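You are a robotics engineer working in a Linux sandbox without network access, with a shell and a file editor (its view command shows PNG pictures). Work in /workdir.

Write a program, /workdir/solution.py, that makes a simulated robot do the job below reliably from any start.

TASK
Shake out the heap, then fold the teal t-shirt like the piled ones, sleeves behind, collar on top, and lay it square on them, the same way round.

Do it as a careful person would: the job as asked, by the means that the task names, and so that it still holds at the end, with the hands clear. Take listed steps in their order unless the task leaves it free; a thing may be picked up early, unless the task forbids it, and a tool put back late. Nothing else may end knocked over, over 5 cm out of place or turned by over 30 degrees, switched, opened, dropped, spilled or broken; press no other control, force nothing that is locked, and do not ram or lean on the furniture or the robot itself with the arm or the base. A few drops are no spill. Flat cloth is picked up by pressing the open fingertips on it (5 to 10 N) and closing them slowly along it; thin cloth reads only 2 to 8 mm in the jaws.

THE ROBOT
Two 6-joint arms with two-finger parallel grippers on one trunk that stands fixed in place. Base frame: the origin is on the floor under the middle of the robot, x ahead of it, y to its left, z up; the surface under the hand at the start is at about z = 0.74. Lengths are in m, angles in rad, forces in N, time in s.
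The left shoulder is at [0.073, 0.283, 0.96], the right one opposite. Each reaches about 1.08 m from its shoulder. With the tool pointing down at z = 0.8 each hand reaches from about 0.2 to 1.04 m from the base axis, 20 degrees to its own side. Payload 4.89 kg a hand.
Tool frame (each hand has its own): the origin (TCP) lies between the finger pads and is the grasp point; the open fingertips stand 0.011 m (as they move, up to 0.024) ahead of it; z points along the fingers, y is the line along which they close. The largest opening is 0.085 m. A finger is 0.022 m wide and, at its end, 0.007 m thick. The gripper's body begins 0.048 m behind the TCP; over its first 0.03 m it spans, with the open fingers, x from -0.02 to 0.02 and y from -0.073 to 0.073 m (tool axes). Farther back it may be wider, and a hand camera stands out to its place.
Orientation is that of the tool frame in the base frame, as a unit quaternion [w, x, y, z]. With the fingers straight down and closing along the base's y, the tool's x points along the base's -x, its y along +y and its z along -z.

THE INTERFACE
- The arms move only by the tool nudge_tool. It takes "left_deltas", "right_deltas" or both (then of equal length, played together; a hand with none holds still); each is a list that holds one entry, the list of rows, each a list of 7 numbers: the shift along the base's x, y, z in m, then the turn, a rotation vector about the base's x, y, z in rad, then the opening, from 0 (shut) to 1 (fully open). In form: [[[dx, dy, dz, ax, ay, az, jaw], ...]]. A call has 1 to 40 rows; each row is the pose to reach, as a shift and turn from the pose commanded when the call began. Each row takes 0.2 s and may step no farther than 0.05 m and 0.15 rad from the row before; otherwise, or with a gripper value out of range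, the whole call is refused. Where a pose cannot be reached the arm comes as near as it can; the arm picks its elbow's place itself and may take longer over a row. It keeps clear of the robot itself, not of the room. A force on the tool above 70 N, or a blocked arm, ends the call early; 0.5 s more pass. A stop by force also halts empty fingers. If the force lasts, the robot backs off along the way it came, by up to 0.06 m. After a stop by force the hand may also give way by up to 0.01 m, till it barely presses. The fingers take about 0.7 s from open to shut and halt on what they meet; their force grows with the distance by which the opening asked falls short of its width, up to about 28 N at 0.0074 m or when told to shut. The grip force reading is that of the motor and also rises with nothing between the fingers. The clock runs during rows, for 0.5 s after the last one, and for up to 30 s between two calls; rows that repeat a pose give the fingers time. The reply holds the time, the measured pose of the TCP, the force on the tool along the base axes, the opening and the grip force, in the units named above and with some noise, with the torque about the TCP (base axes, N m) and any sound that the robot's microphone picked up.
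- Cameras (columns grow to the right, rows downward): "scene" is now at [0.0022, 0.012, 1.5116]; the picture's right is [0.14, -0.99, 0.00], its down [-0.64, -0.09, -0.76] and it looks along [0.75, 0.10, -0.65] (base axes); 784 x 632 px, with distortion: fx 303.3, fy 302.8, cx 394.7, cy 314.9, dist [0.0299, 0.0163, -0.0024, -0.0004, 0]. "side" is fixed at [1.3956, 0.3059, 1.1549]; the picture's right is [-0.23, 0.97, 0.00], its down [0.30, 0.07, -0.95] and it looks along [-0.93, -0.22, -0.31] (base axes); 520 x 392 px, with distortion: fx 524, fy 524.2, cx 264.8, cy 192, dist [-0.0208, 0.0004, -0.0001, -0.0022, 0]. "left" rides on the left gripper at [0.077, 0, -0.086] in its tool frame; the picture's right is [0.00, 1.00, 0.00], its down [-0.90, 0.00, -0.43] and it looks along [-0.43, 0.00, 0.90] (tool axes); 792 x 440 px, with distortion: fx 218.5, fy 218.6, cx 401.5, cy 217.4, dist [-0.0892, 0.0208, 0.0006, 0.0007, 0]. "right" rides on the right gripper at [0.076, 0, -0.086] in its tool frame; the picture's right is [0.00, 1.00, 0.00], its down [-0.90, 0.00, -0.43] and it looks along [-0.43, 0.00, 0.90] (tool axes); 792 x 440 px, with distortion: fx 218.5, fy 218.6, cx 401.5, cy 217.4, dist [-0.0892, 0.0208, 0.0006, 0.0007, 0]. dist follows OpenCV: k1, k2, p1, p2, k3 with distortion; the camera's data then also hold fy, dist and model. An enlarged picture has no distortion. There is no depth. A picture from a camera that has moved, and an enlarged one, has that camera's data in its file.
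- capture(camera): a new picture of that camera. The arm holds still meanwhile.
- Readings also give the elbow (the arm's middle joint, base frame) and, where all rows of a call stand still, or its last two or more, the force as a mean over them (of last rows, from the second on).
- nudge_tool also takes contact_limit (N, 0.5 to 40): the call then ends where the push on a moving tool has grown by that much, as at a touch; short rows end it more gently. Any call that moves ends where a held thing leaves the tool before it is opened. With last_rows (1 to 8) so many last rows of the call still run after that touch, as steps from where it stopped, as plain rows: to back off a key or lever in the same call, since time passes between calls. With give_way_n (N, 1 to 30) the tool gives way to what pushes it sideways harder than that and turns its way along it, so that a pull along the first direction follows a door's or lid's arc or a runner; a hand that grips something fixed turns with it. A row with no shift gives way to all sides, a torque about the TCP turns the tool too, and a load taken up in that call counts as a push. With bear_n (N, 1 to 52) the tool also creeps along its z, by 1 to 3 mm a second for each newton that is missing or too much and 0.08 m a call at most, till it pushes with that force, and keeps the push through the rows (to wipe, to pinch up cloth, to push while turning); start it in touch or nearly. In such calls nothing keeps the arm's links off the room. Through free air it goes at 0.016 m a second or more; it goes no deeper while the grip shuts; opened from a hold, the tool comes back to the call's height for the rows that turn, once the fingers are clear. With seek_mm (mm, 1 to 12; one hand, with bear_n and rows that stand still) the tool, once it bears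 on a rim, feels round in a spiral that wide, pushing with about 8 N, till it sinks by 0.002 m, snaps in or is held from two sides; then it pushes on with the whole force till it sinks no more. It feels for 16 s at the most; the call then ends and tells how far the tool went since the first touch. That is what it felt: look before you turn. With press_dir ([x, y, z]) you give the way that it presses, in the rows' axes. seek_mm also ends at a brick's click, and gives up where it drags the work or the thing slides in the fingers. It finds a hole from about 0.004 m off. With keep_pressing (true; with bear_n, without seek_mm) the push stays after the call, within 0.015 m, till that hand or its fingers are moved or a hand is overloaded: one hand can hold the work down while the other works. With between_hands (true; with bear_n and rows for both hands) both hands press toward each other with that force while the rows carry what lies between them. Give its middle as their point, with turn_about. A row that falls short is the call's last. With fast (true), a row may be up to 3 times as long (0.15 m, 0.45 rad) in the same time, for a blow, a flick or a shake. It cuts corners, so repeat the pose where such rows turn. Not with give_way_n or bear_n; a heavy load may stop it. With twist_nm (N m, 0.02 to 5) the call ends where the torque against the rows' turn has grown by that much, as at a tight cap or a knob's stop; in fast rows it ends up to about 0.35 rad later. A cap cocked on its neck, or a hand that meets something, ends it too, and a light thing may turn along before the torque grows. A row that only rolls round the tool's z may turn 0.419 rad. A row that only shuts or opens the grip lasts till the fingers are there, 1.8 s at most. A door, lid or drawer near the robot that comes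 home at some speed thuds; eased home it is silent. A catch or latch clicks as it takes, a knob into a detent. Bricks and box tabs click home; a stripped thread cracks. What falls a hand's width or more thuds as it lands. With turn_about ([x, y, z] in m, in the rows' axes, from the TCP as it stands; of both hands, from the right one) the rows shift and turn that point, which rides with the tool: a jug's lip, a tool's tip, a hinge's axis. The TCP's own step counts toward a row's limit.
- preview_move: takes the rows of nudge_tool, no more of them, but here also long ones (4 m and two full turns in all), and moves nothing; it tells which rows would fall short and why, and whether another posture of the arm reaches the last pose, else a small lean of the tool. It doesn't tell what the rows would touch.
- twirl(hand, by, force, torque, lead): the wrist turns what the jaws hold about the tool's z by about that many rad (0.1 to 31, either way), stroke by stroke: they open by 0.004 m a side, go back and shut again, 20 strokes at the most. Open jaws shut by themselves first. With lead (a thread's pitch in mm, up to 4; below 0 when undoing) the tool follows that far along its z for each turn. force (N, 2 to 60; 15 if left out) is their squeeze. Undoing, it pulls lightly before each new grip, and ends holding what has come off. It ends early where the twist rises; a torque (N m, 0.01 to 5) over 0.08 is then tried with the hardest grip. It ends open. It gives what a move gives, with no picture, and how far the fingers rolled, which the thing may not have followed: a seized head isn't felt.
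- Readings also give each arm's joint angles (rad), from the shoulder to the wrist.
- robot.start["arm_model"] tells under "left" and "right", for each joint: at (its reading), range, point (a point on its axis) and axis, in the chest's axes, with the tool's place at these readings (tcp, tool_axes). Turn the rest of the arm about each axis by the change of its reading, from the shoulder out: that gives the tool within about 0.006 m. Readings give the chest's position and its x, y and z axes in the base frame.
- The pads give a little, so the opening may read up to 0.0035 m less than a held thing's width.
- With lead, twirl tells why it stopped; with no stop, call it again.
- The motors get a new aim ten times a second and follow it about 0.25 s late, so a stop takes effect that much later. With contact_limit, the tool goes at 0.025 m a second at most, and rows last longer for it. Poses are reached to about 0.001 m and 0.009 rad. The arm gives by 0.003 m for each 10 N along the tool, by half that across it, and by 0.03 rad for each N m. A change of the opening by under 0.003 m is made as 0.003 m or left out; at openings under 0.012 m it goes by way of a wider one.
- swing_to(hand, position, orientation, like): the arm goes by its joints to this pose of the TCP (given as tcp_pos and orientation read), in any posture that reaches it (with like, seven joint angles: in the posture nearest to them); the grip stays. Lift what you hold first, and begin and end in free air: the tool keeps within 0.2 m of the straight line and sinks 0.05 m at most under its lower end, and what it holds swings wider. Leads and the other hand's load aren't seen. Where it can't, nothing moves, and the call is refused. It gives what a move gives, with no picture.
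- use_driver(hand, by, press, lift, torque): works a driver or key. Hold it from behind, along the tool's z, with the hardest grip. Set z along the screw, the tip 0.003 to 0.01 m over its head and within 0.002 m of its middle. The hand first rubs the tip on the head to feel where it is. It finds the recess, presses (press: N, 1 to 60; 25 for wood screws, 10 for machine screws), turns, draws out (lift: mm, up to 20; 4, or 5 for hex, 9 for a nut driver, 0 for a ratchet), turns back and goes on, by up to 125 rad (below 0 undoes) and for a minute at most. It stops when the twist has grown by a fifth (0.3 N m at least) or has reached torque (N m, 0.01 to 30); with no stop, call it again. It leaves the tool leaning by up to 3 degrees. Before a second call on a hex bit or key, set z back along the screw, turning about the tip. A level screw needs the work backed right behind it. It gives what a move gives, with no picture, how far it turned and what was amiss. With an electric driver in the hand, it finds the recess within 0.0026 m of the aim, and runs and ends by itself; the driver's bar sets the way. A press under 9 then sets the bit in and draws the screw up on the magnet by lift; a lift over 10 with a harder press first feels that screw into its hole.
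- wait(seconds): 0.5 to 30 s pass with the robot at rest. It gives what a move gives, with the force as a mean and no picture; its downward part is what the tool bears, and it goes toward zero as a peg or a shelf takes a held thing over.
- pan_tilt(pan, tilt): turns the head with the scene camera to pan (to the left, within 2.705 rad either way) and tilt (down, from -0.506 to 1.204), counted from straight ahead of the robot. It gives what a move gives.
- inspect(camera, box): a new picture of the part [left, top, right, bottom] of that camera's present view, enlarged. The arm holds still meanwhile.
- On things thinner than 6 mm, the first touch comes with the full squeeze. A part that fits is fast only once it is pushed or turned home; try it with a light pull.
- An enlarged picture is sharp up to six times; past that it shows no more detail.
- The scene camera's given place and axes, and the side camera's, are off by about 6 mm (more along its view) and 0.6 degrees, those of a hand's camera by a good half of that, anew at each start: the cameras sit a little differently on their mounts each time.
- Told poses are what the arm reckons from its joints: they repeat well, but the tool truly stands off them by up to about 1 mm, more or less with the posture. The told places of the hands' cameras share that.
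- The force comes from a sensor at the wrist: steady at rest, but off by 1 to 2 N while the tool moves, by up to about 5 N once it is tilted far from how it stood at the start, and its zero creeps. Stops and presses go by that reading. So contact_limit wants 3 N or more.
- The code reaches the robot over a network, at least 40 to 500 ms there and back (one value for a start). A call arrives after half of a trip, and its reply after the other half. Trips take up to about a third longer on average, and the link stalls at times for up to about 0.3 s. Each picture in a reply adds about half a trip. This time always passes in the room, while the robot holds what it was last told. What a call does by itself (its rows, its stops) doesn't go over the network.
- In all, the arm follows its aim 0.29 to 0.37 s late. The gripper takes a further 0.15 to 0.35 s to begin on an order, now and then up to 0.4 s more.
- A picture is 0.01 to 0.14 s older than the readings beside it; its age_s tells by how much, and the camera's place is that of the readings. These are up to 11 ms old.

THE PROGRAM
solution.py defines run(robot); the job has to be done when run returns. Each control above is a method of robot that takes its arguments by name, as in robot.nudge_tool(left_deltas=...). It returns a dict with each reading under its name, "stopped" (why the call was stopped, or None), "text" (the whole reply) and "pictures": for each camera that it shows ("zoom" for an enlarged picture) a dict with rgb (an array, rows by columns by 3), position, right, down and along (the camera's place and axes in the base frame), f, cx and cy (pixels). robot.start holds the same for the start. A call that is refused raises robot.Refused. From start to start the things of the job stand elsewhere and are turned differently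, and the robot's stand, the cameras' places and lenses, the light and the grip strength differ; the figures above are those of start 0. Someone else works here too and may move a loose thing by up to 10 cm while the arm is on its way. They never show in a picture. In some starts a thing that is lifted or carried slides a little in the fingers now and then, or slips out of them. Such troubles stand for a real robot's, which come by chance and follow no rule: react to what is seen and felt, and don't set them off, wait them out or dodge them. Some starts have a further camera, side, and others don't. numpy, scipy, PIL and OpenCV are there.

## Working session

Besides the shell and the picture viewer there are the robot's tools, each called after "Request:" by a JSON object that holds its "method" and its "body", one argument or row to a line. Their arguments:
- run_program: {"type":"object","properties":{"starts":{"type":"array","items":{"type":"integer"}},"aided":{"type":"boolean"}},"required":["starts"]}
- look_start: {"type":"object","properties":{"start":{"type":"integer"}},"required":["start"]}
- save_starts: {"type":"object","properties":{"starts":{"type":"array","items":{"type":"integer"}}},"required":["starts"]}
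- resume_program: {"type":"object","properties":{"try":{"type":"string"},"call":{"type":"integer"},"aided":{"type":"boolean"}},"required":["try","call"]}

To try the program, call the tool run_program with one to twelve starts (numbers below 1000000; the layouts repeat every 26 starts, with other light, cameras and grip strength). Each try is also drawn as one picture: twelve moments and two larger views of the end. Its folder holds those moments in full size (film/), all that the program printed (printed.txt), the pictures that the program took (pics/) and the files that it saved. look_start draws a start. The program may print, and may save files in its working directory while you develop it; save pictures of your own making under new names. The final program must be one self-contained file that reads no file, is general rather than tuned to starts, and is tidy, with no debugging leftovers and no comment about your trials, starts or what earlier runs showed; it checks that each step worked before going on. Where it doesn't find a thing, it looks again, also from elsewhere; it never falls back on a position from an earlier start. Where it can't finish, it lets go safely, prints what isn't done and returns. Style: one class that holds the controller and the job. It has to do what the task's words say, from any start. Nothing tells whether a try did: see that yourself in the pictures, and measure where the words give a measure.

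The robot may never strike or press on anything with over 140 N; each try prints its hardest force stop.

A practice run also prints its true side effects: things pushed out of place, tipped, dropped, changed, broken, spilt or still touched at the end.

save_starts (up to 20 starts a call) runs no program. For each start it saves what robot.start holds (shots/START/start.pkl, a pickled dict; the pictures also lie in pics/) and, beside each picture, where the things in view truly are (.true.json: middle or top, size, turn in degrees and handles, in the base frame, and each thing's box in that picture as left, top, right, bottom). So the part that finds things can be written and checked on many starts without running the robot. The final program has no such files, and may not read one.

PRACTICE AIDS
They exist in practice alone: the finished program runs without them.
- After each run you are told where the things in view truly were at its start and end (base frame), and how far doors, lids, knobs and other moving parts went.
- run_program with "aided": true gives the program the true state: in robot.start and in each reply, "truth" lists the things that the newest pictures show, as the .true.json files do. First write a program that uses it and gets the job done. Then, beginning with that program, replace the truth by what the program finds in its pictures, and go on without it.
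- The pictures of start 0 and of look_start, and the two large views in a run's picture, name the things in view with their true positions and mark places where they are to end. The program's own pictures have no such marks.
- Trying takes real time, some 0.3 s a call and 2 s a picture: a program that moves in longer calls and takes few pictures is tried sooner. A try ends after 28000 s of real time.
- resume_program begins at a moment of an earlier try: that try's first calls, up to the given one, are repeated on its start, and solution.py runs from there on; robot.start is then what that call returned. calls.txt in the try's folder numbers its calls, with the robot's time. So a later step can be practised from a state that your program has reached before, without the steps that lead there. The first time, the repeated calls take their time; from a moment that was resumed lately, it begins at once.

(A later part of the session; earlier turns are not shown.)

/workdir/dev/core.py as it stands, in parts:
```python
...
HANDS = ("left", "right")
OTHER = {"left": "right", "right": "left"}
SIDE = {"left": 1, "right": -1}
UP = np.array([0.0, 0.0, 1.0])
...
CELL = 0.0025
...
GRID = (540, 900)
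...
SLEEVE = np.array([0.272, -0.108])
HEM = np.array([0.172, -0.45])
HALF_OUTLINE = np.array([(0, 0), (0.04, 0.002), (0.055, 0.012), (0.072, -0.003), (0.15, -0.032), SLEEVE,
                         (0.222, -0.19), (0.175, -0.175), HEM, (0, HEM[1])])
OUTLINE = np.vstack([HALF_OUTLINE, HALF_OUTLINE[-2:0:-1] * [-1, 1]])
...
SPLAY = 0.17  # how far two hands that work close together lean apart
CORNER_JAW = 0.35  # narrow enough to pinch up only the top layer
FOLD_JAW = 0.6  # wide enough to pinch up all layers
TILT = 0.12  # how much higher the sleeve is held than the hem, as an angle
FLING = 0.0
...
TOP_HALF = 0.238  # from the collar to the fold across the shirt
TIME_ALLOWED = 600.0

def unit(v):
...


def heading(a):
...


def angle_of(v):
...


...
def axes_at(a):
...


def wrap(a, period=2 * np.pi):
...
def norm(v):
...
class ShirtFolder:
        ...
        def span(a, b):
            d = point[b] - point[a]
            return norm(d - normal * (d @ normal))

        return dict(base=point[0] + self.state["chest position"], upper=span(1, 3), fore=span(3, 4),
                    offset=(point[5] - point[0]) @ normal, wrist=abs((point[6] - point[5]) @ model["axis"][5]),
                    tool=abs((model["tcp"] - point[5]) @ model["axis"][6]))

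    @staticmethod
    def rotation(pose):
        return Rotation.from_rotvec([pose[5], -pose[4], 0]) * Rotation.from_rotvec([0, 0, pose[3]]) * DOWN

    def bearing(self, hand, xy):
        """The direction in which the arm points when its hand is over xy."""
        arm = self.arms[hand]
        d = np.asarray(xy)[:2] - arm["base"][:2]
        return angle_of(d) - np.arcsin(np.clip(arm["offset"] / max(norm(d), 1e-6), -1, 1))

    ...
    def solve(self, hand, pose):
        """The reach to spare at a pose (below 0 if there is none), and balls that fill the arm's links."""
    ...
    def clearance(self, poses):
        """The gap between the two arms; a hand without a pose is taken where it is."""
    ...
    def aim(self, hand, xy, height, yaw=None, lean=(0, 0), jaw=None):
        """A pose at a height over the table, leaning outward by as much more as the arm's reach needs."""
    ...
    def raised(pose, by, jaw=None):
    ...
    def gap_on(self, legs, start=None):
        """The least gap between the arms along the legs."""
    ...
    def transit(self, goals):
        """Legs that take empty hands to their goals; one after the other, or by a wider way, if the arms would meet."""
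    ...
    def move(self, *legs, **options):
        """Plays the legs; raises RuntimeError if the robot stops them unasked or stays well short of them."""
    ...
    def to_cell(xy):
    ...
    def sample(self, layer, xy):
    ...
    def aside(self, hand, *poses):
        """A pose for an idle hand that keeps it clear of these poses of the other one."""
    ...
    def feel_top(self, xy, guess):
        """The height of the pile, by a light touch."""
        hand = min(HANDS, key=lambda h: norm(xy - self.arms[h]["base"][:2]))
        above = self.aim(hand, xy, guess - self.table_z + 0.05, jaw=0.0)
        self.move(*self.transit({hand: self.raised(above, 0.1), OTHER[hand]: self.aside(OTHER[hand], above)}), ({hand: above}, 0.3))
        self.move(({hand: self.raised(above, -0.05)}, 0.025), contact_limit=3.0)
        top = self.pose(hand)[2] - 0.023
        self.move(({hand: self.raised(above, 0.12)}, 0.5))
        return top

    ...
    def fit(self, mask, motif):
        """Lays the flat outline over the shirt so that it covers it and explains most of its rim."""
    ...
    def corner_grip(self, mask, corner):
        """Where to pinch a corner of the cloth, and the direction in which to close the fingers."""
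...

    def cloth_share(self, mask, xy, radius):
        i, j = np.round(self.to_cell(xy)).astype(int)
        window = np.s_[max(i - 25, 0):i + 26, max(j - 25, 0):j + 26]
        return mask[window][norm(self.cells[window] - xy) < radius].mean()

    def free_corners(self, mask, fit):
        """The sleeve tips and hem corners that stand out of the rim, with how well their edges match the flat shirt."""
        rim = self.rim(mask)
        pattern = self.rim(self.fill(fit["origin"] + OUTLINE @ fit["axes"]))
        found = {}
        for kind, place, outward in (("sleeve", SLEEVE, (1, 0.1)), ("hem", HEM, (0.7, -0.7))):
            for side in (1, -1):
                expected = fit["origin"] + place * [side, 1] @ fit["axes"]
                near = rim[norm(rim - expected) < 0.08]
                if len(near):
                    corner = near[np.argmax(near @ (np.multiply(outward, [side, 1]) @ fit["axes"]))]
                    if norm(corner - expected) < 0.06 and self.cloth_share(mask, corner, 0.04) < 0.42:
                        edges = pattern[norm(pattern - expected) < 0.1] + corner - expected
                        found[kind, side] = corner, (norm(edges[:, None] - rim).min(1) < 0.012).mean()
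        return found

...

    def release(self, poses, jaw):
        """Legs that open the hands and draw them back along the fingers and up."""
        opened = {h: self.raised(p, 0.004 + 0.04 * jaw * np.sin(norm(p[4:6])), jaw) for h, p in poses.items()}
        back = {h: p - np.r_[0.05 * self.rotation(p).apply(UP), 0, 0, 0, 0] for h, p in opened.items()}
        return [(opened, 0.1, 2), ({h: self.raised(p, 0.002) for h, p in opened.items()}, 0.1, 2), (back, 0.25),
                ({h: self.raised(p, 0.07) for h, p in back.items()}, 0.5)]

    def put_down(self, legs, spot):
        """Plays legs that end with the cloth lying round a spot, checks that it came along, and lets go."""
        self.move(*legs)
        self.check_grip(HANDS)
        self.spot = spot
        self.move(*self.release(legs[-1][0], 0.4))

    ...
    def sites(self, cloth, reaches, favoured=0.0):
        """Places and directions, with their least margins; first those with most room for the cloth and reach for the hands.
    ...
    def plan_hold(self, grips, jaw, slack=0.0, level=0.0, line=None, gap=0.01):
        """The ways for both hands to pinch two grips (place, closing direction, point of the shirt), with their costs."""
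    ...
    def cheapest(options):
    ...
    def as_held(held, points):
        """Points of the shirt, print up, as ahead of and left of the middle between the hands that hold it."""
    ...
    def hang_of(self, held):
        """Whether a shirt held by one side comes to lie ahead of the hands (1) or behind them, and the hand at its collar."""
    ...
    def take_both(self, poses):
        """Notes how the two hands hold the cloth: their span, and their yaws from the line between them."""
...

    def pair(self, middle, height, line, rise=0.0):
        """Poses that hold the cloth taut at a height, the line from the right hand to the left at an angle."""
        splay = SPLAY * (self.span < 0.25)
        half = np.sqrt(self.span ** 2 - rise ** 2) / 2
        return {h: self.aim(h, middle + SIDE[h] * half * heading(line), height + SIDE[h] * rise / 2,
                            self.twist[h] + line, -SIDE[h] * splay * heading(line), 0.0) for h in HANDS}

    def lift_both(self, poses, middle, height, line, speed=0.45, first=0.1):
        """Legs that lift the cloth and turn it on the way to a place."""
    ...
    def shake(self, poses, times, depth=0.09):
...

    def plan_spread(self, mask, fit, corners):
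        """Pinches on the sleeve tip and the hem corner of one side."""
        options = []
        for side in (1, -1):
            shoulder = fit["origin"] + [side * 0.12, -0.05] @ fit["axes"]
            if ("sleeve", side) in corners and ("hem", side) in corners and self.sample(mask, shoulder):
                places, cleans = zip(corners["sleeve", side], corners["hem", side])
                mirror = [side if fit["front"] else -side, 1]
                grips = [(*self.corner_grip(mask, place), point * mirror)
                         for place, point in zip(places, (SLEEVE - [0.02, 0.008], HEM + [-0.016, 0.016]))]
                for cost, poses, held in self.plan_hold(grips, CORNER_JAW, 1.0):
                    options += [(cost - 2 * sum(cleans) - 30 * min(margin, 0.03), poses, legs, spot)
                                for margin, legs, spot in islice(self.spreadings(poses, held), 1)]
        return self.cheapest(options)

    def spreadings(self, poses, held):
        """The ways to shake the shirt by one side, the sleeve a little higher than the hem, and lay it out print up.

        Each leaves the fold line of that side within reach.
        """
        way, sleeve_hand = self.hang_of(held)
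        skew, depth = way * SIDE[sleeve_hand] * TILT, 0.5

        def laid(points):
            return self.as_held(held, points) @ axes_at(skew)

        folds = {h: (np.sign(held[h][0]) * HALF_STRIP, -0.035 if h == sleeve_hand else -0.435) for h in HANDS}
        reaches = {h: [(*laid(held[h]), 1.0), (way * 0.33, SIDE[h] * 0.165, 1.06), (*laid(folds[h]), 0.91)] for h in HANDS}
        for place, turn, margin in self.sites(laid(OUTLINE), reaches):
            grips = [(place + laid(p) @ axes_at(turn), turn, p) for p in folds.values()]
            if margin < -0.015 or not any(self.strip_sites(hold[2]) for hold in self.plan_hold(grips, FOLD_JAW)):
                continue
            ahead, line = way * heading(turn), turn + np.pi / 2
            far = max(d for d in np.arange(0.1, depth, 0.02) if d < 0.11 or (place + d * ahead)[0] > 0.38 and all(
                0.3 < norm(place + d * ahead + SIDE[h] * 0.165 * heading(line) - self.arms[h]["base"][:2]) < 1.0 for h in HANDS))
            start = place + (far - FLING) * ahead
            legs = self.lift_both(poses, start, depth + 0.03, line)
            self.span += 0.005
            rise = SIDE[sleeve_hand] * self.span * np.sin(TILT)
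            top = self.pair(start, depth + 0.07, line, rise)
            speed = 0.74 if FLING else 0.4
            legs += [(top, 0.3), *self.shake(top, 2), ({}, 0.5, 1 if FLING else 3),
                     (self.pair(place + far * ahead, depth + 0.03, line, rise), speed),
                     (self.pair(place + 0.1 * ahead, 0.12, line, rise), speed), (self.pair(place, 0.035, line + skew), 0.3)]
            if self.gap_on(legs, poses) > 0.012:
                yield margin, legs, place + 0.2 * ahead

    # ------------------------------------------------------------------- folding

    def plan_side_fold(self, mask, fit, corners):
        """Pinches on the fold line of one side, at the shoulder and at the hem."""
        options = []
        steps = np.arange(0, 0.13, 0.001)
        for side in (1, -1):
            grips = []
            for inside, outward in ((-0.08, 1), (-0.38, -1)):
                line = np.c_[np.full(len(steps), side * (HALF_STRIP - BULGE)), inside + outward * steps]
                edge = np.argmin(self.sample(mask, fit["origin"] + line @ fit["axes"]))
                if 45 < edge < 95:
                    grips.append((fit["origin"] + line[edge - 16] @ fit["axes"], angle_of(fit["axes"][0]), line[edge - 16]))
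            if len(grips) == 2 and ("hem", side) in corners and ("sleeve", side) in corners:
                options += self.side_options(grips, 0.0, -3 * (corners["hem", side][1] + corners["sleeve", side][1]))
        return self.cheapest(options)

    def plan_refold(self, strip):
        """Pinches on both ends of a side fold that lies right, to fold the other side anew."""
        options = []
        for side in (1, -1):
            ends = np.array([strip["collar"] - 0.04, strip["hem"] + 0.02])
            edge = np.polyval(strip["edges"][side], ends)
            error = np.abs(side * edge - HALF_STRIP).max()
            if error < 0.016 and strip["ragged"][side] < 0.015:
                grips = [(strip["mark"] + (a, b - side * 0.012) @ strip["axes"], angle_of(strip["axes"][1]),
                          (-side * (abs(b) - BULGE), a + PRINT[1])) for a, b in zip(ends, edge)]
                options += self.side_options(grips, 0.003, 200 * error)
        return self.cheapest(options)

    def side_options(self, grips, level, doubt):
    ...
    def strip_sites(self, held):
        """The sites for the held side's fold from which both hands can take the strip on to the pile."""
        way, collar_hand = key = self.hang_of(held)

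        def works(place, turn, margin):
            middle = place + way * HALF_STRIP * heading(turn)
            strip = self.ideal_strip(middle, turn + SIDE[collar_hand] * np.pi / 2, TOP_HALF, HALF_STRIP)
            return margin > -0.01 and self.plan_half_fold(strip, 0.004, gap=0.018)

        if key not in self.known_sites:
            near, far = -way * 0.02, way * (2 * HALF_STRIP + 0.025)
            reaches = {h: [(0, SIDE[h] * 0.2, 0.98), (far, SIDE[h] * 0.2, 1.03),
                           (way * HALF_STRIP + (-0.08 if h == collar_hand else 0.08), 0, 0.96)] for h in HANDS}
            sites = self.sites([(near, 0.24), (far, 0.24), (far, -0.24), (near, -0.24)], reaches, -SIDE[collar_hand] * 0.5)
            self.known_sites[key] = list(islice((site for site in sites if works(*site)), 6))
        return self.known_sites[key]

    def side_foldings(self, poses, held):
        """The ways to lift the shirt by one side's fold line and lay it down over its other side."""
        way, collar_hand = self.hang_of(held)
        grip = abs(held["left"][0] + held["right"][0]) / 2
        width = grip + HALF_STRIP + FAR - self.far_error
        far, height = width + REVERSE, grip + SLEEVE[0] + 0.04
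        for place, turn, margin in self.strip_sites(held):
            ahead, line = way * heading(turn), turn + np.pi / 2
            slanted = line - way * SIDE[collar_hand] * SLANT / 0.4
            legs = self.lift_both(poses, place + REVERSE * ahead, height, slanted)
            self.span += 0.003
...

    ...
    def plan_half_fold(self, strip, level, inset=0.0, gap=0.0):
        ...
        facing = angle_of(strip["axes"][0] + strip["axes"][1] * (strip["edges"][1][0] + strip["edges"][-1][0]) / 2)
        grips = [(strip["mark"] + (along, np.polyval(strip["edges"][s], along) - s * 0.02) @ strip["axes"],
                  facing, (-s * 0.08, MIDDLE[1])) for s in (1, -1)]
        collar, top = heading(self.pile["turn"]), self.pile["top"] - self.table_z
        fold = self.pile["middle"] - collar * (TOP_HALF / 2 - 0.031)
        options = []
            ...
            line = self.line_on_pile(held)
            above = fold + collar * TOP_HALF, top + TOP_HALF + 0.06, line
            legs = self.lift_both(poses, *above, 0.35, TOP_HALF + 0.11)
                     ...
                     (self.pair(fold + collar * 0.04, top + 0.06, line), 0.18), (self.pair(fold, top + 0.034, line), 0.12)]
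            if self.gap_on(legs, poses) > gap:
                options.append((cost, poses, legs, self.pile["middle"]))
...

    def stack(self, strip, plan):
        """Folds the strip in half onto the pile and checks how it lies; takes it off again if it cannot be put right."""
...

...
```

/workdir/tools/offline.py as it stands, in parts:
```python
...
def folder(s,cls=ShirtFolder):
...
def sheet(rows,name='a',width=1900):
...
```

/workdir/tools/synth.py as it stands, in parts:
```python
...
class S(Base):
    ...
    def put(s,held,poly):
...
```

View /workdir/view/a.png

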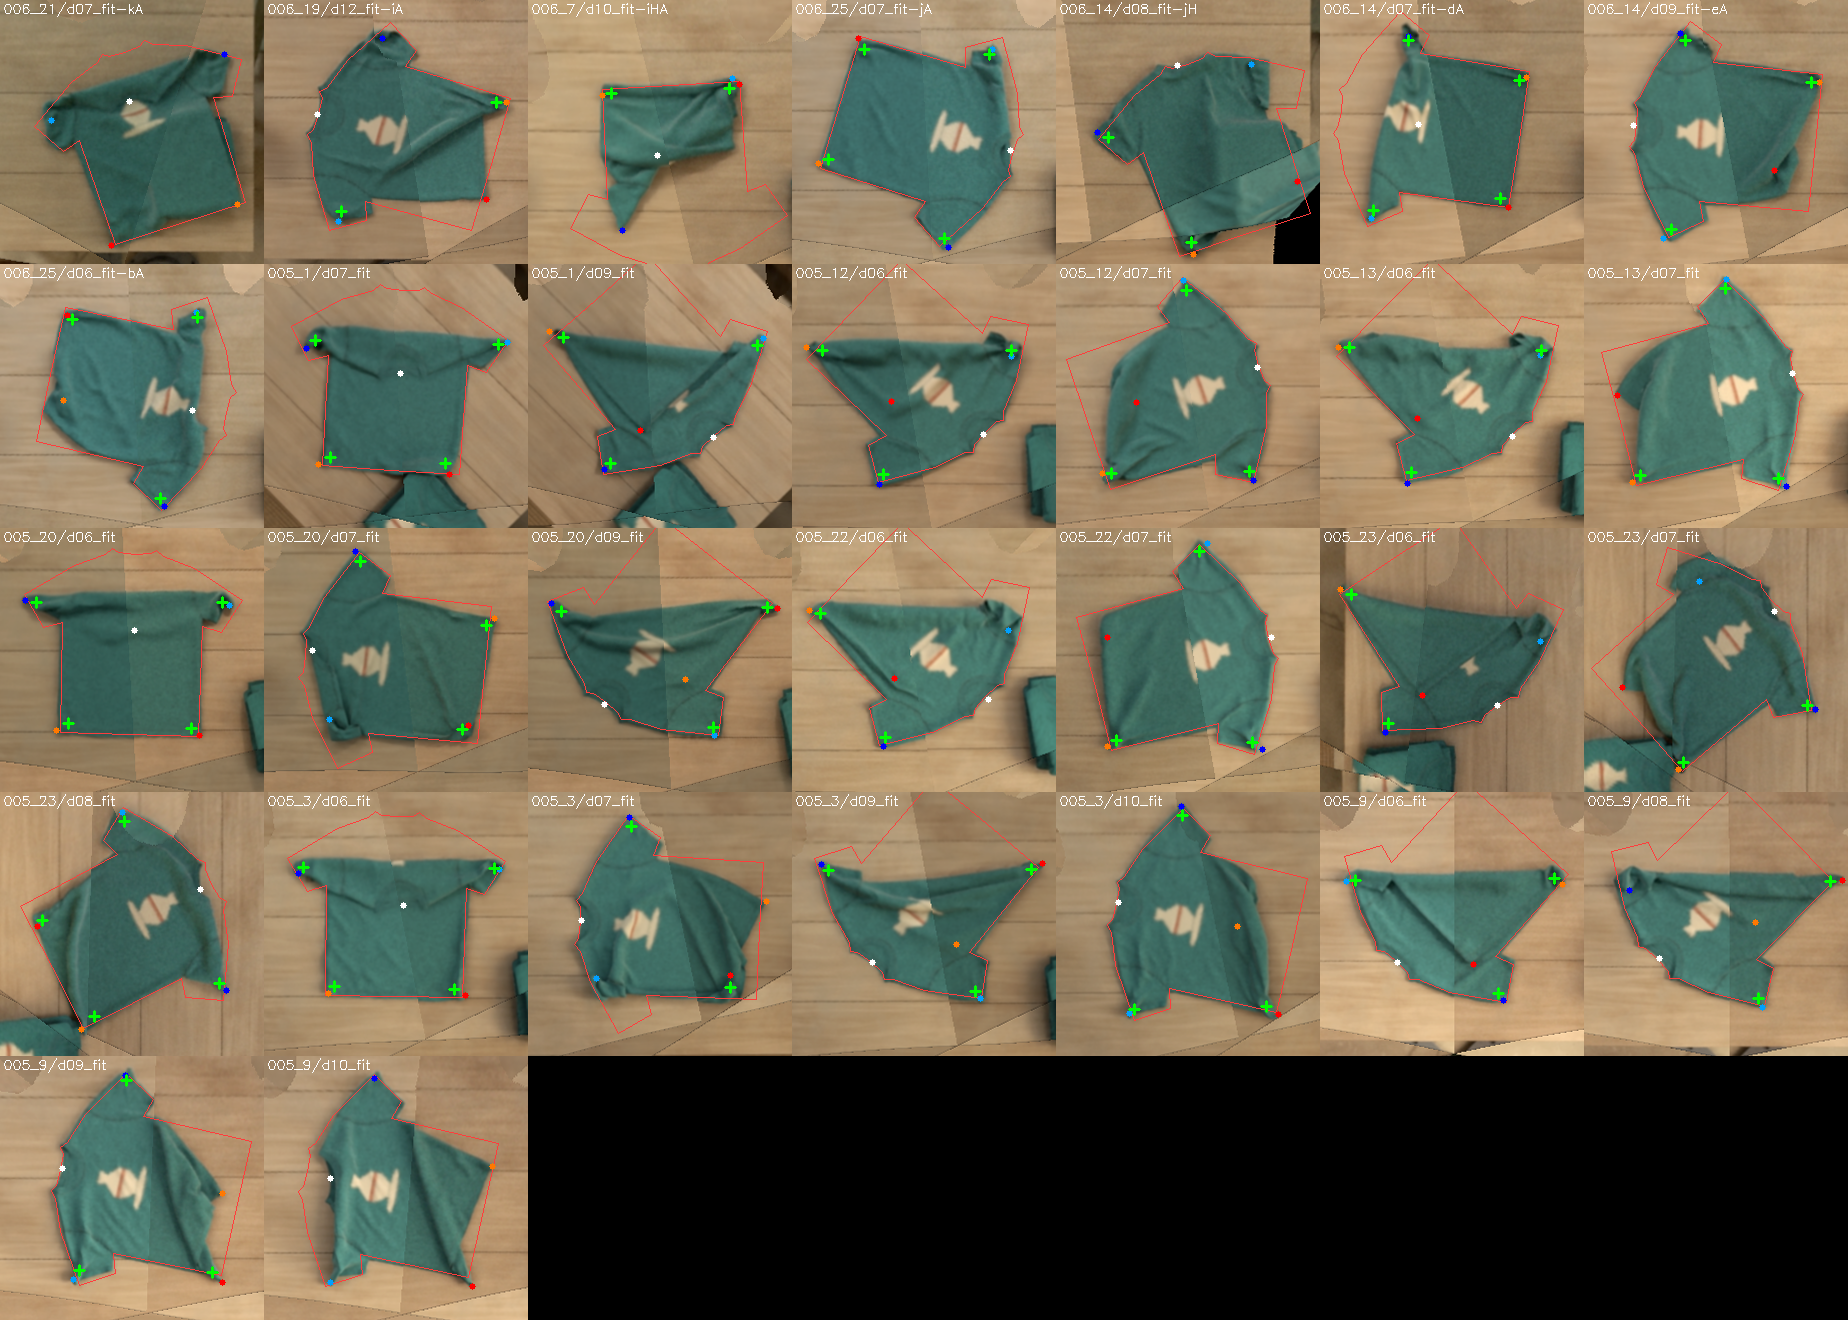

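```bash
cd /workdir; cp dev/core.py dev/core_007.py; python - <<'E'
import re
s=open('dev/core.py').read()
def rep(a,b,n=1):
    global s
    assert s.count(a)>=1,a
    s=s.replace(a,b)
a=s.index('TILT = 0.12'); b=s.index('TIME_ALLOWED')
s=s[:a]+'''SLEEVE_ROOT = 0.18  # from the middle of the shirt to where it is held for spreading
TILT = 0.04
FLING = 0.0
HALF_STRIP = 0.105  # from the middle of the shirt to its side folds
BULGE = 0.007  # how far a fold rolls out beyond the line where it was pinched
FAR = -0.009
REVERSE = 0.04
SLANT = 0.01
PULL = 0.015
WIPE = 0.0
INSET = 0.012
TOP_HALF = 0.244  # from the collar to the fold across the shirt
DRAG = 0.01
HALF_INSET = 0.02
HALF_TAUT = 0.008
'''+s[b:]
rep('''        self.move(*self.transit({hand: self.raised(above, 0.1), OTHER[hand]: self.aside(OTHER[hand], above)}), ({hand: above}, 0.3))
        self.move(({hand: self.raised(above, -0.05)}, 0.025), contact_limit=3.0)''','''        self.move(*self.transit({hand: self.raised(above, 0.1), OTHER[hand]: self.aside(OTHER[hand], above)}), ({hand: above}, 0.3))
        self.move(({hand: self.raised(above, -0.05)}, 0.012), contact_limit=3.0)''')
rep('''    def cloth_share(self''','''    def edge_grip(self, mask, fit, x, top):
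        """A grip just inside the shirt's top or bottom edge, at x from its middle, if that edge lies where it should."""
        outward = 1 if top else -1
        edge = np.interp(abs(x), *HALF_OUTLINE[:6].T) if top else HEM[1]
        steps = np.arange(-0.07, 0.05, 0.001)
        line = fit["origin"] + np.c_[np.full(len(steps), x), edge + outward * steps] @ fit["axes"]
        end = np.argmin(self.sample(mask, line))
        if abs(steps[end]) > 0.025:
            return None
        return line[end - 17], angle_of(fit["axes"][0]), np.array([x if fit["front"] else -x, edge - outward * 0.015])

    def cloth_share(self''')
rep('''    def release(self, poses, jaw):
        """Legs that open the hands and draw them back along the fingers and up."""''','''    def release(self, poses, jaw, onward=(0, 0)):
        """Legs that open the hands, move them onward and draw them back along the fingers and up."""''')
rep('''        back = {h: p - np.r_[0.05 * self.rotation(p).apply(UP), 0, 0, 0, 0] for h, p in opened.items()}
        return [(opened, 0.1, 2), ({h: self.raised(p, 0.002) for h, p in opened.items()}, 0.1, 2), (back, 0.25),
                ({h: self.raised(p, 0.07) for h, p in back.items()}, 0.5)]''','''        moved = {h: p + np.r_[onward, 0.004, 0, 0, 0, 0] for h, p in opened.items()}
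        back = {h: p - np.r_[0.05 * self.rotation(p).apply(UP), 0, 0, 0, 0] for h, p in moved.items()}
        return [(opened, 0.1, 3 if norm(onward) else 2), (moved, 0.1, 2), (back, 0.25), ({h: self.raised(p, 0.07) for h, p in back.items()}, 0.5)]''')
rep('''        self.move(*self.release(legs[-1][0], 0.4))''','''        last, before = (legs[k][0]["left"] + legs[k][0]["right"] for k in (-1, -2))
        self.move(*self.release(legs[-1][0], 0.4, WIPE * unit((last - before)[:2])))''')
rep('''    def pair(self''','''    def stretch(self, held):
        """Widens the span by what creases may have hidden, so that the cloth hangs taut."""
        self.span += 0.005 + np.clip(norm(held["left"] - held["right"]) - self.span, 0, 0.02)

    def pair(self''')
a=s.index('    def plan_spread('); b=s.index('    # ------------------------------------------------------------------- folding')
s=s[:a]+'''    def plan_spread(self, mask, fit, corners):
        """Pinches on the root of the sleeve and the hem corner of one side."""
        options = []
        for side in (1, -1):
            shoulder = self.edge_grip(mask, fit, side * SLEEVE_ROOT, True) or self.edge_grip(mask, fit, side * 0.14, True)
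            if shoulder and ("hem", side) in corners:
                corner, clean = corners["hem", side]
                hem = (*self.corner_grip(mask, corner), (HEM + [-0.016, 0.016]) * [np.sign(shoulder[2][0]), 1])
                for cost, poses, held in self.plan_hold([shoulder, hem], CORNER_JAW, 1.0):
                    options += [(cost - 2 * clean - 30 * min(margin, 0.03), poses, legs, spot)
                                for margin, legs, spot in islice(self.spreadings(poses, held), 1)]
        return self.cheapest(options)

    def spreadings(self, poses, held):
        """The ways to shake the shirt by one side and lay it out print up, with the fold line of that side within reach."""
        way, sleeve_hand = self.hang_of(held)
        side, depth = np.sign(held["left"][0]), SLEEVE_ROOT + SLEEVE[0]
        folds = {h: (side * HALF_STRIP, -0.03 if h == sleeve_hand else -0.435) for h in HANDS}
        reaches = {h: [(*self.as_held(held, held[h]), 1.0), (way * 0.3, SIDE[h] * 0.18, 1.06), (*self.as_held(held, folds[h]), 0.91)]
                   for h in HANDS}
        body = np.c_[side * np.minimum(side * OUTLINE[:, 0], SLEEVE_ROOT + 0.02), OUTLINE[:, 1]]
        for place, turn, margin in self.sites(self.as_held(held, body), reaches):
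            grips = [(place + self.as_held(held, p) @ axes_at(turn), turn, p) for p in folds.values()]
            if margin < -0.015 or not any(self.strip_sites(hold[2]) for hold in self.plan_hold(grips, FOLD_JAW)):
                continue
            ahead, line = way * heading(turn), turn + np.pi / 2
            far = max(d for d in np.arange(0.1, depth + 0.02, 0.02) if d < 0.11 or (place + d * ahead)[0] > 0.38 and all(
                0.3 < norm(place + d * ahead + SIDE[h] * 0.18 * heading(line) - self.arms[h]["base"][:2]) < 1.0 for h in HANDS))
            start = place + (far - FLING) * ahead
            legs = self.lift_both(poses, start, depth + 0.05, line)
            self.stretch(held)
            rise = SIDE[sleeve_hand] * self.span * np.sin(TILT)
            top = self.pair(start, depth + 0.11, line, rise)
            speed = 0.74 if FLING else 0.4
            legs += [(top, 0.3), *self.shake(top, 2), ({}, 0.5, 3),
                     (self.pair(place + far * ahead, depth + (0.09 if FLING else 0.03), line, rise), speed),
                     (self.pair(place + 0.1 * ahead, 0.12, line, rise), speed), (self.pair(place, 0.035, line), 0.3)]
            if self.gap_on(legs, poses) > 0.012:
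                yield margin, legs, place + 0.2 * ahead

'''+s[b:]
a=s.index('        steps = np.arange(0, 0.13, 0.001)'); b=s.index('    def plan_refold(')
s=s[:a]+'''        for side in (1, -1):
            grips = [self.edge_grip(mask, fit, side * (HALF_STRIP - BULGE), top) for top in (True, False)]
            if all(grips) and ("hem", side) in corners:
                options += self.side_options(grips, 0.0, -4 * corners["hem", side][1])
        return self.cheapest(options)

'''+s[b:]
rep("b - side * 0.012) @","b - side * INSET) @")
rep('''            near, far = -way * 0.02, way * (2 * HALF_STRIP + 0.025)''','''            near, far = -way * 0.025, way * (2 * HALF_STRIP + 0.015)''')
rep('''            middle = place + way * HALF_STRIP * heading(turn)''','''            middle = place + way * (HALF_STRIP - 0.02) * heading(turn)''')
rep('''(way * HALF_STRIP + (-0.08 if h == collar_hand else 0.08), 0, 0.96)]''','''(way * (HALF_STRIP - 0.02) + (-0.085 if h == collar_hand else 0.085), 0, 0.96)]''')
a=s.index('        for place, turn, margin in self.strip_sites(held):'); b=s.index('    @staticmethod\n    def ideal_strip')
s=s[:a]+'''        for end, turn, margin in self.strip_sites(held):
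            ahead, line = way * heading(turn), turn + np.pi / 2
            place, slanted = end + PULL * ahead, line - way * SIDE[collar_hand] * SLANT / 0.4
            legs = self.lift_both(poses, place + REVERSE * ahead, height, slanted)
            self.stretch(held)
            top = self.pair(place + REVERSE * ahead, height, slanted)
            arc = [(self.pair(place + a * far * ahead, z * width + 0.02 * (1 - z), line), 0.18)
                   for a, z in ((0.52, 0.76), (0.24, 0.47), (0.08, 0.21))]
            legs += [(top, 0.3), *self.shake(top, 1, 0.04), ({}, 0.5, 4), (self.pair(place + far * ahead, width, slanted), 0.18),
                     ({}, 0.1), *arc, (self.pair(place, 0.034, line), 0.12), (self.pair(end, 0.032, line), 0.08)]
            if self.gap_on(legs, poses) > 0.012:
                yield margin, legs, place + grip * ahead

'''+s[b:]
rep("- s * 0.02) @ strip","- s * HALF_INSET) @ strip")
rep("(TOP_HALF / 2 - 0.031)","(TOP_HALF / 2 - 0.028)")
a=s.index('            above = fold + collar * TOP_HALF'); b=s.index('            if self.gap_on(legs, poses) > gap:')
s=s[:a]+'''            legs = self.lay_legs(poses, fold, collar, top, line)
'''+s[b:]
rep('''    def stack(self''','''    def lay_legs(self, poses, fold, collar, top, line):
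        """Legs that lay the halved shirt on the pile; it is swung ahead if the hands cannot get over the pile's far edge."""
        def at(ahead, height):
            return self.pair(fold + ahead * collar, top + height, line)

        self.take_both(poses)
        far = next((d for d in np.arange(TOP_HALF + DRAG, 0, -0.01)
                    if all(self.solve(h, p)[0] > 0.004 for h, p in at(d, TOP_HALF).items())), 0)
        swing = far < TOP_HALF - 0.03
        start = far - 0.29 * swing
        legs = self.lift_both(poses, fold + start * collar, top + TOP_HALF + 0.06, line, 0.35, TOP_HALF + 0.11)
        self.span += HALF_TAUT
        legs.append((at(start, TOP_HALF + 0.06), 0.2, 4))
        if swing:
            legs += [(at(far, TOP_HALF + 0.05), 0.74), (at(far, TOP_HALF - 0.06), 0.74), (at(0.6 * far, 0.11), 0.5)]
        else:
            legs.append((at(far, TOP_HALF), 0.15))
        return [*legs, (at(0.04, 0.06), 0.18), (at(0, 0.034), 0.12)]

    def square_up(self, along, half, jaw):
        """Pats both sides of the shirt on the pile in to a half width."""
        collar, top = heading(self.pile["turn"]), self.pile["top"] - self.table_z
        line = np.pi / 2 + wrap(self.pile["turn"], np.pi)
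        options = []
        for line in (line, line + np.pi * np.sign(np.pi / 2 - line)):
            def at(half, height):
                poses = {}
                for h in HANDS:
                    out = SIDE[h] * heading(line)
                    xy = self.pile["middle"] + along * collar + (half + 0.013) * out
                    ahead = self.bearing(h, xy)
                    poses[h] = self.aim(h, xy, top + height, ahead + wrap(line - ahead, np.pi), -SPLAY * out, jaw)
                return poses
            if abs(line - np.pi / 2) < 1.9:
                legs = [(at(half + 0.045, 0.1), 0.5), (at(half + 0.045, 0.028), 0.25), (at(half, 0.028), 0.08), ({}, 0.1, 2),
                        (at(half + 0.025, 0.03), 0.1), (at(half + 0.03, 0.12), 0.4)]
                options.append((-self.clearance(legs[2][0]), legs))
        gap, legs = min(options, key=lambda o: o[0])
        if gap < -0.005:
            self.move(*self.transit(legs[0][0]), *legs[1:])

    def stack(self''')
open('dev/core.py','w').write(s)
E
cat tools/synth.py; cat tools/all4.sh
```

```text
"""Runs the stages on ideal cloth shapes; reports reach and clearance along all paths."""
from offline import *
from mock import Mock
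import traceback, core
sys.path.insert(0,'/workdir')
Base=ShirtFolder
if os.environ.get('EXP'):
    import solution; Base=solution.Exp
def rigid(src,dst):
    a=angle_of(dst[1]-dst[0])-angle_of(src[1]-src[0]); R=axes_at(a)
    return lambda p:(np.asarray(p)-src.mean(0))@R+dst.mean(0)
VASE=np.array([(-0.015,-0.095),(0.015,-0.095),(0.04,-0.16),(0.04,-0.215),(-0.04,-0.215),(-0.04,-0.16)])
class S(Base):
    stage='heap'
    def log(s,*a): pass
    def note(s,*a,**k): pass
    def call(s,*a,**k): return ShirtFolder.call(s,*a,**k)
    def photo(s,c): return None
    def track_pile(s): pass
    def pinch_corner(s,*a):
        h=super().pinch_corner(*a); s.out.append('CORNER'+h[0]); s.BACK=False; return h
    def measure_pile(s,*a): s.look(s.pile['middle'],apart=0.13,height=0.3)
    def on_pile(s,strip): s.look(s.pile['middle'],apart=0.13,height=0.33); return np.zeros(2),np.zeros((2,2))
    def recover(s): s.out.append('TROUBLE '+str(sys.exc_info()[1])); raise KeyError
    def route(s,legs,start=None):
        if sys._getframe(1).f_code.co_name!='move': return super().route(legs,start)
        paths=super().route(legs); n=max(map(len,paths.values()))
        sp=min(s.solve(h,p)[0] for h,ps in paths.items() for p in ps); cl=min(s.clearance({h:paths[h][k] for h in paths}) for k in range(n))
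        f=sys._getframe(2); f=f.f_back if f.f_code.co_name in('put_down',) else f
        if sp<-0.012 or cl<0.012: s.out.append(f'<<{f.f_code.co_name} reach {sp:.3f} clear {cl:.3f} L{sys._getframe(2).f_lineno}>>')
        return paths
    def find_shirt(s):
        mo=np.zeros(GRID,bool)
        if s.stage=='heap': m=norm(s.cells-s.heap)<0.09
        elif s.stage=='line': m=s.fill(s.line); s.drawn.append(([s.line],(120,120,120)))
        else: m=np.any([s.fill(p) for p in s.polys],0); mo=s.fill(s.vase) if s.vase is not None else mo; s.drawn.append((s.polys,s.col))
        s.spot=s.cells[m].mean(0); return m,mo
    def look(s,spot,hands=HANDS,*a,**k):
        if len(hands)==1:
            p=s.pose(OTHER[hands[0]])[:2]; d=unit(spot-p); l=0.3 if s.stage=='heap' else 0.55; s.stage='line'
            s.line=np.array([p+across(d)*0.02,p+d*(l-0.1)+across(d)*0.06,p+d*l,p+d*(l-0.1)-across(d)*0.06,p-across(d)*0.02])
        super().look(spot,hands,*a,**k)
    def put_down(s,legs,*a):
        s.end=np.array([legs[-1][0][h][:2] for h in HANDS if h in legs[-1][0]]); super().put_down(legs,*a)
    def open_diagonal(s):
        r=super().open_diagonal(); s.stage='flat'; s.out.append('diag'); s.col=(255,0,255)
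        for m in(1,-1):
            O=OUTLINE*[m,1]; src=np.array([HEM*[-m,1]+[m*0.018,0.018],SLEEVE*[m,1]-[m*0.02,0.01]]); H=s.end[::s.FLIP]; T=rigid(src,H); P=T(O)
            n=across(unit(s.end[0]-s.end[1]))
            if (T(SLEEVE*[-m,1])-H[0])@n>0: break
        side=(P-H[0])@n; s.polys=[P-np.minimum(side,0)[:,None]*n,P-2*np.minimum(side,0)[:,None]*n]
        s.vase=None if s.BACK else T(VASE); return r
    def put(s,held,poly):
        T=rigid(np.array([held[h] for h in HANDS]),s.end); s.polys=[T(poly)]; s.vase=T(VASE)
    def plan_hold(s,*a,**k):
        r=super().plan_hold(*a,**k)
        for c,p,h in r: s.helds[id(p)]=(p,h)
        return r
    def spread(s,poses,*a):
        held=s.helds[id(poses)][1]; super().spread(poses,*a); s.put(held,OUTLINE); s.out.append('spread'+'A'*int(s.as_held(held,MIDDLE)[0]<0)); s.col=(0,0,255)
    def fold_sides(s,side,poses,*a):
        held=s.helds[id(poses)][1]; super().fold_sides(side,poses,*a); w=0.096; s.put(held,[(w,-0.017),(0.05,0.01),(-0.05,0.01),(-w,-0.017),(-w,-0.45),(w,-0.45)]); s.out.append('side'+'A'*int(s.as_held(held,MIDDLE)[0]<0)); s.col=(255,255,0)
    def stack(s,*a):
        s.out.append('lay'); return super().stack(*a)
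S.BACK=bool(os.environ.get('BACK')); S.FLIP=-1 if os.environ.get('FLIP') else 1
if __name__=='__main__':
  ims=[]; core.TIME_ALLOWED=200
  for n in map(int,sys.argv[1:] or range(26)):
    b=folder(n,S); b.robot=Mock(n); b.troubles=(RuntimeError,Mock.Refused); b.heap=b.spot=L[n]['heap']; b.out=[]; b.drawn=[]; b.helds={}; t0=time.time()
    try: b.run()
    except KeyError: pass
    except Exception: traceback.print_exc()
    print(n,round(b.state['clock']),f'cpu{time.time()-t0:.0f}',' '.join(b.out)[:700],flush=True)
    im=np.full((*GRID,3),40,np.uint8); im[b.table>0]=(190,160,120); im[b.off_pile<0]=(40,130,120)
    for polys,col in b.drawn: cv2.polylines(im,[np.round(b.to_cell(p)[:,::-1]).astype(np.int32) for p in polys],True,col,3)
    im=cv2.resize(np.ascontiguousarray(im[440::-1,800:100:-1]),None,fx=0.45,fy=0.45,interpolation=cv2.INTER_AREA); cv2.putText(im,str(n),(3,15),0,.6,(255,255,255),2); ims.append(im)
  sheet([ims],os.environ.get('OUT','a'))
S="${@:-1 5 6 11 17 23}"
(OUT=a python synth.py $S; FLIP=1 OUT=b python synth.py $S) | grep -v "^The t-shirt" > /tmp/s1.txt 2>&1 &
(BACK=1 OUT=c python synth.py $S; BACK=1 FLIP=1 OUT=d python synth.py $S) | grep -v "^The t-shirt" > /tmp/s2.txt 2>&1; wait; cat /tmp/s1.txt /tmp/s2.txt
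python -c "
import cv2,numpy as np; cv2.imwrite('../view/a.png',np.vstack([cv2.imread(f'../view/{n}.png') for n in 'abcd']))"
```

```bash
cd /workdir; python - <<'E'
s=open('dev/core.py').read()
s=s.replace("ahead + wrap(line - ahead, np.pi), -SPLAY * out, jaw)","ahead + wrap(angle_of(-out) - ahead), -SPLAY * out, jaw)")
open('dev/core.py','w').write(s)
s=open('tools/synth.py').read()
s=s.replace("s.put(held,OUTLINE);","k=np.sign(held['left'][0]); s.put(held,np.c_[k*np.minimum(k*OUTLINE[:,0],0.195),OUTLINE[:,1]]);").replace("w=0.096","w=0.105")
s=s.replace("s.out.append('lay'); return super().stack(*a)","s.out.append('lay'); r=super().stack(*a); t=s.state['clock']; s.square_up(0.06,0.105,0.7); s.out.append('pat'*(s.state['clock']>t)); return r")
open('tools/synth.py','w').write(s)
E
cd tools; time bash all4.sh 1 5 6 9 11 17 23
```

```text
1 91 cpu2 diag spread side lay pat
5 94 cpu3 diag spread side lay pat
6 92 cpu2 diag spread side lay pat
9 94 cpu7 diag spread side lay <<square_up reach -0.020 clear 0.198 L1149>> pat
Not done: the t-shirt does not lie folded on the pile (the time is up).
11 221 cpu32 diag CORNERl diag CORNERl diag CORNERl diag CORNERl diag CORNERl diag CORNERl diag CORNERl diag
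Not done: the t-shirt does not lie folded on the pile (the time is up).
17 219 cpu21 diag CORNERl diag CORNERl diag CORNERl diag CORNERl diag CORNERl diag CORNERl diag CORNERl diag
Not done: the t-shirt does not lie folded on the pile (the time is up).
23 229 cpu15 diag CORNERl diag CORNERl diag CORNERl diag CORNERl diag CORNERl diag CORNERl diag CORNERl diag
(396, 1890, 3)
1 93 cpu3 diag spread side lay pat
Not done: the t-shirt does not lie folded on the pile (the time is up).
5 228 cpu17 diag CORNERr diag CORNERr diag CORNERr diag CORNERr diag CORNERr diag CORNERr diag CORNERr diag
6 95 cpu2 diag spread side lay <<pinch reach 0.011 clear 0.011 L727>> pat
9 94 cpu5 diag spread side lay <<square_up reach -0.020 clear 0.198 L1149>> pat
11 95 cpu2 diag spread side lay pat
17 94 cpu2 diag spread side lay pat
23 98 cpu5 diag spread side lay <<square_up reach -0.047 clear 0.081 L1149>> pat
(396, 1890, 3)
1 91 cpu2 diag spreadA sideA lay pat
5 94 cpu3 diag spreadA side lay pat
6 93 cpu3 diag spreadA side lay pat
9 94 cpu7 diag spreadA side lay <<square_up reach -0.020 clear 0.198 L1149>> pat
Not done: the t-shirt does not lie folded on the pile (the time is up).
11 221 cpu32 diag CORNERr diag CORNERl diag CORNERl diag CORNERl diag CORNERl diag CORNERl diag CORNERl diag
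Not done: the t-shirt does not lie folded on the pile (the time is up).
17 219 cpu28 diag CORNERr diag CORNERl diag CORNERl diag CORNERl diag CORNERl diag CORNERl diag CORNERl diag
Not done: the t-shirt does not lie folded on the pile (the time is up).
23 227 cpu19 diag CORNERr diag CORNERl diag CORNERl diag CORNERl diag CORNERl diag CORNERl diag CORNERl diag
(396, 1890, 3)
1 93 cpu3 diag spreadA side lay pat
Not done: the t-shirt does not lie folded on the pile (the time is up).
5 227 cpu19 diag CORNERl diag CORNERr diag CORNERr diag CORNERr diag CORNERr diag CORNERr diag CORNERr diag
6 121 cpu5 diag CORNERl diag spread side lay <<pinch reach 0.011 clear 0.011 L727>> pat
9 93 cpu4 diag spreadA side lay <<square_up reach -0.020 clear 0.198 L1149>> pat
11 120 cpu6 diag CORNERl diag spread side lay pat
17 120 cpu6 diag CORNERl diag spread side lay pat
23 98 cpu4 diag spreadA side lay <<square_up reach -0.047 clear 0.081 L1149>> pat
(396, 1890, 3)
real	2m25.535s
user	4m19.298s
sys	0m0.992s
```

```bash
cd /workdir/tools; cat > t_sites.py <<'E'
from offline import *
import core
ims=[]
for n in map(int,sys.argv[1:] or range(26)):
    b=folder(n); out=[]
    for way in (1,-1):
      for ch in HANDS:
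        for side in (1,-1):
            held={ch:np.array([side*.098,-.03]),OTHER[ch]:np.array([side*.098,-.435])}
            if b.hang_of(held)==(way,ch): break
        t=time.time(); S=b.strip_sites(held); out.append(f"way{way} collar-{ch[0]}: {len(S)} {max([s[2] for s in S],default=-9):.3f}")
    print(n,' | '.join(out))
    im=np.full((*GRID,3),40,np.uint8); im[b.table>0]=(190,160,120); im[b.off_pile<0]=(40,130,120)
    P=lambda p:tuple(np.round(b.to_cell(p)[::-1]).astype(int))
    cv2.line(im,P(b.pile['middle']),P(b.pile['middle']+0.11*heading(b.pile['turn'])),(255,255,255),3)
    for h in HANDS: cv2.circle(im,P(b.arms[h]['base']),int(0.95/CELL),(255,0,0),1)
    for (way,ch),S in b.known_sites.items():
        for p,t,m in S[:1]:
            poly=p+np.array([(-way*.02,.23),(way*.19,.23),(way*.19,-.23),(-way*.02,-.23)])@axes_at(t); cv2.polylines(im,[np.round(b.to_cell(poly)[:,::-1]).astype(np.int32)],True,(255*(way>0),255*(ch=='left'),255),2)
    im=cv2.resize(np.ascontiguousarray(im[440::-1,800:100:-1]),None,fx=0.6,fy=0.6,interpolation=cv2.INTER_AREA); cv2.putText(im,str(n),(3,15),0,.6,(255,255,255),2); ims.append(im)
sheet([ims])
E
python t_sites.py 1 5 6 9 11 17 23 0
```

```text
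1 way1 collar-l: 5 0.020 | way1 collar-r: 6 0.053 | way-1 collar-l: 4 0.008 | way-1 collar-r: 6 0.040Traceback (most recent call last):
  File "/workdir/tools/t_sites.py", line 19, in <module>
    poly=p+np.array([(-way*.02,.23),(way*.19,.23),(way*.19,-.23),(-way*.02,-.23)])@axes_at(t); cv2.polylines(im,[np.round(b.to_cell(poly)[:,::-1]).astype(np.int32)],True,(255*(way>0),255*(ch=='left'),255),2)
                                                                                               ~~~~~~~~~~~~~^^^^^^^^^^^^^^^^^^^^^^^^^^^^^^^^^^^^^^^^^^^^^^^^^^^^^^^^^^^^^^^^^^^^^^^^^^^^^^^^^^^^^^^^^^^^^^^^^^^
cv2.error: OpenCV(4.12.0) :-1: error: (-5:Bad argument) in function 'polylines'
> Overload resolution failed:
>  - Scalar value for argument 'color' is not numeric
>  - Scalar value for argument 'color' is not numeric
```

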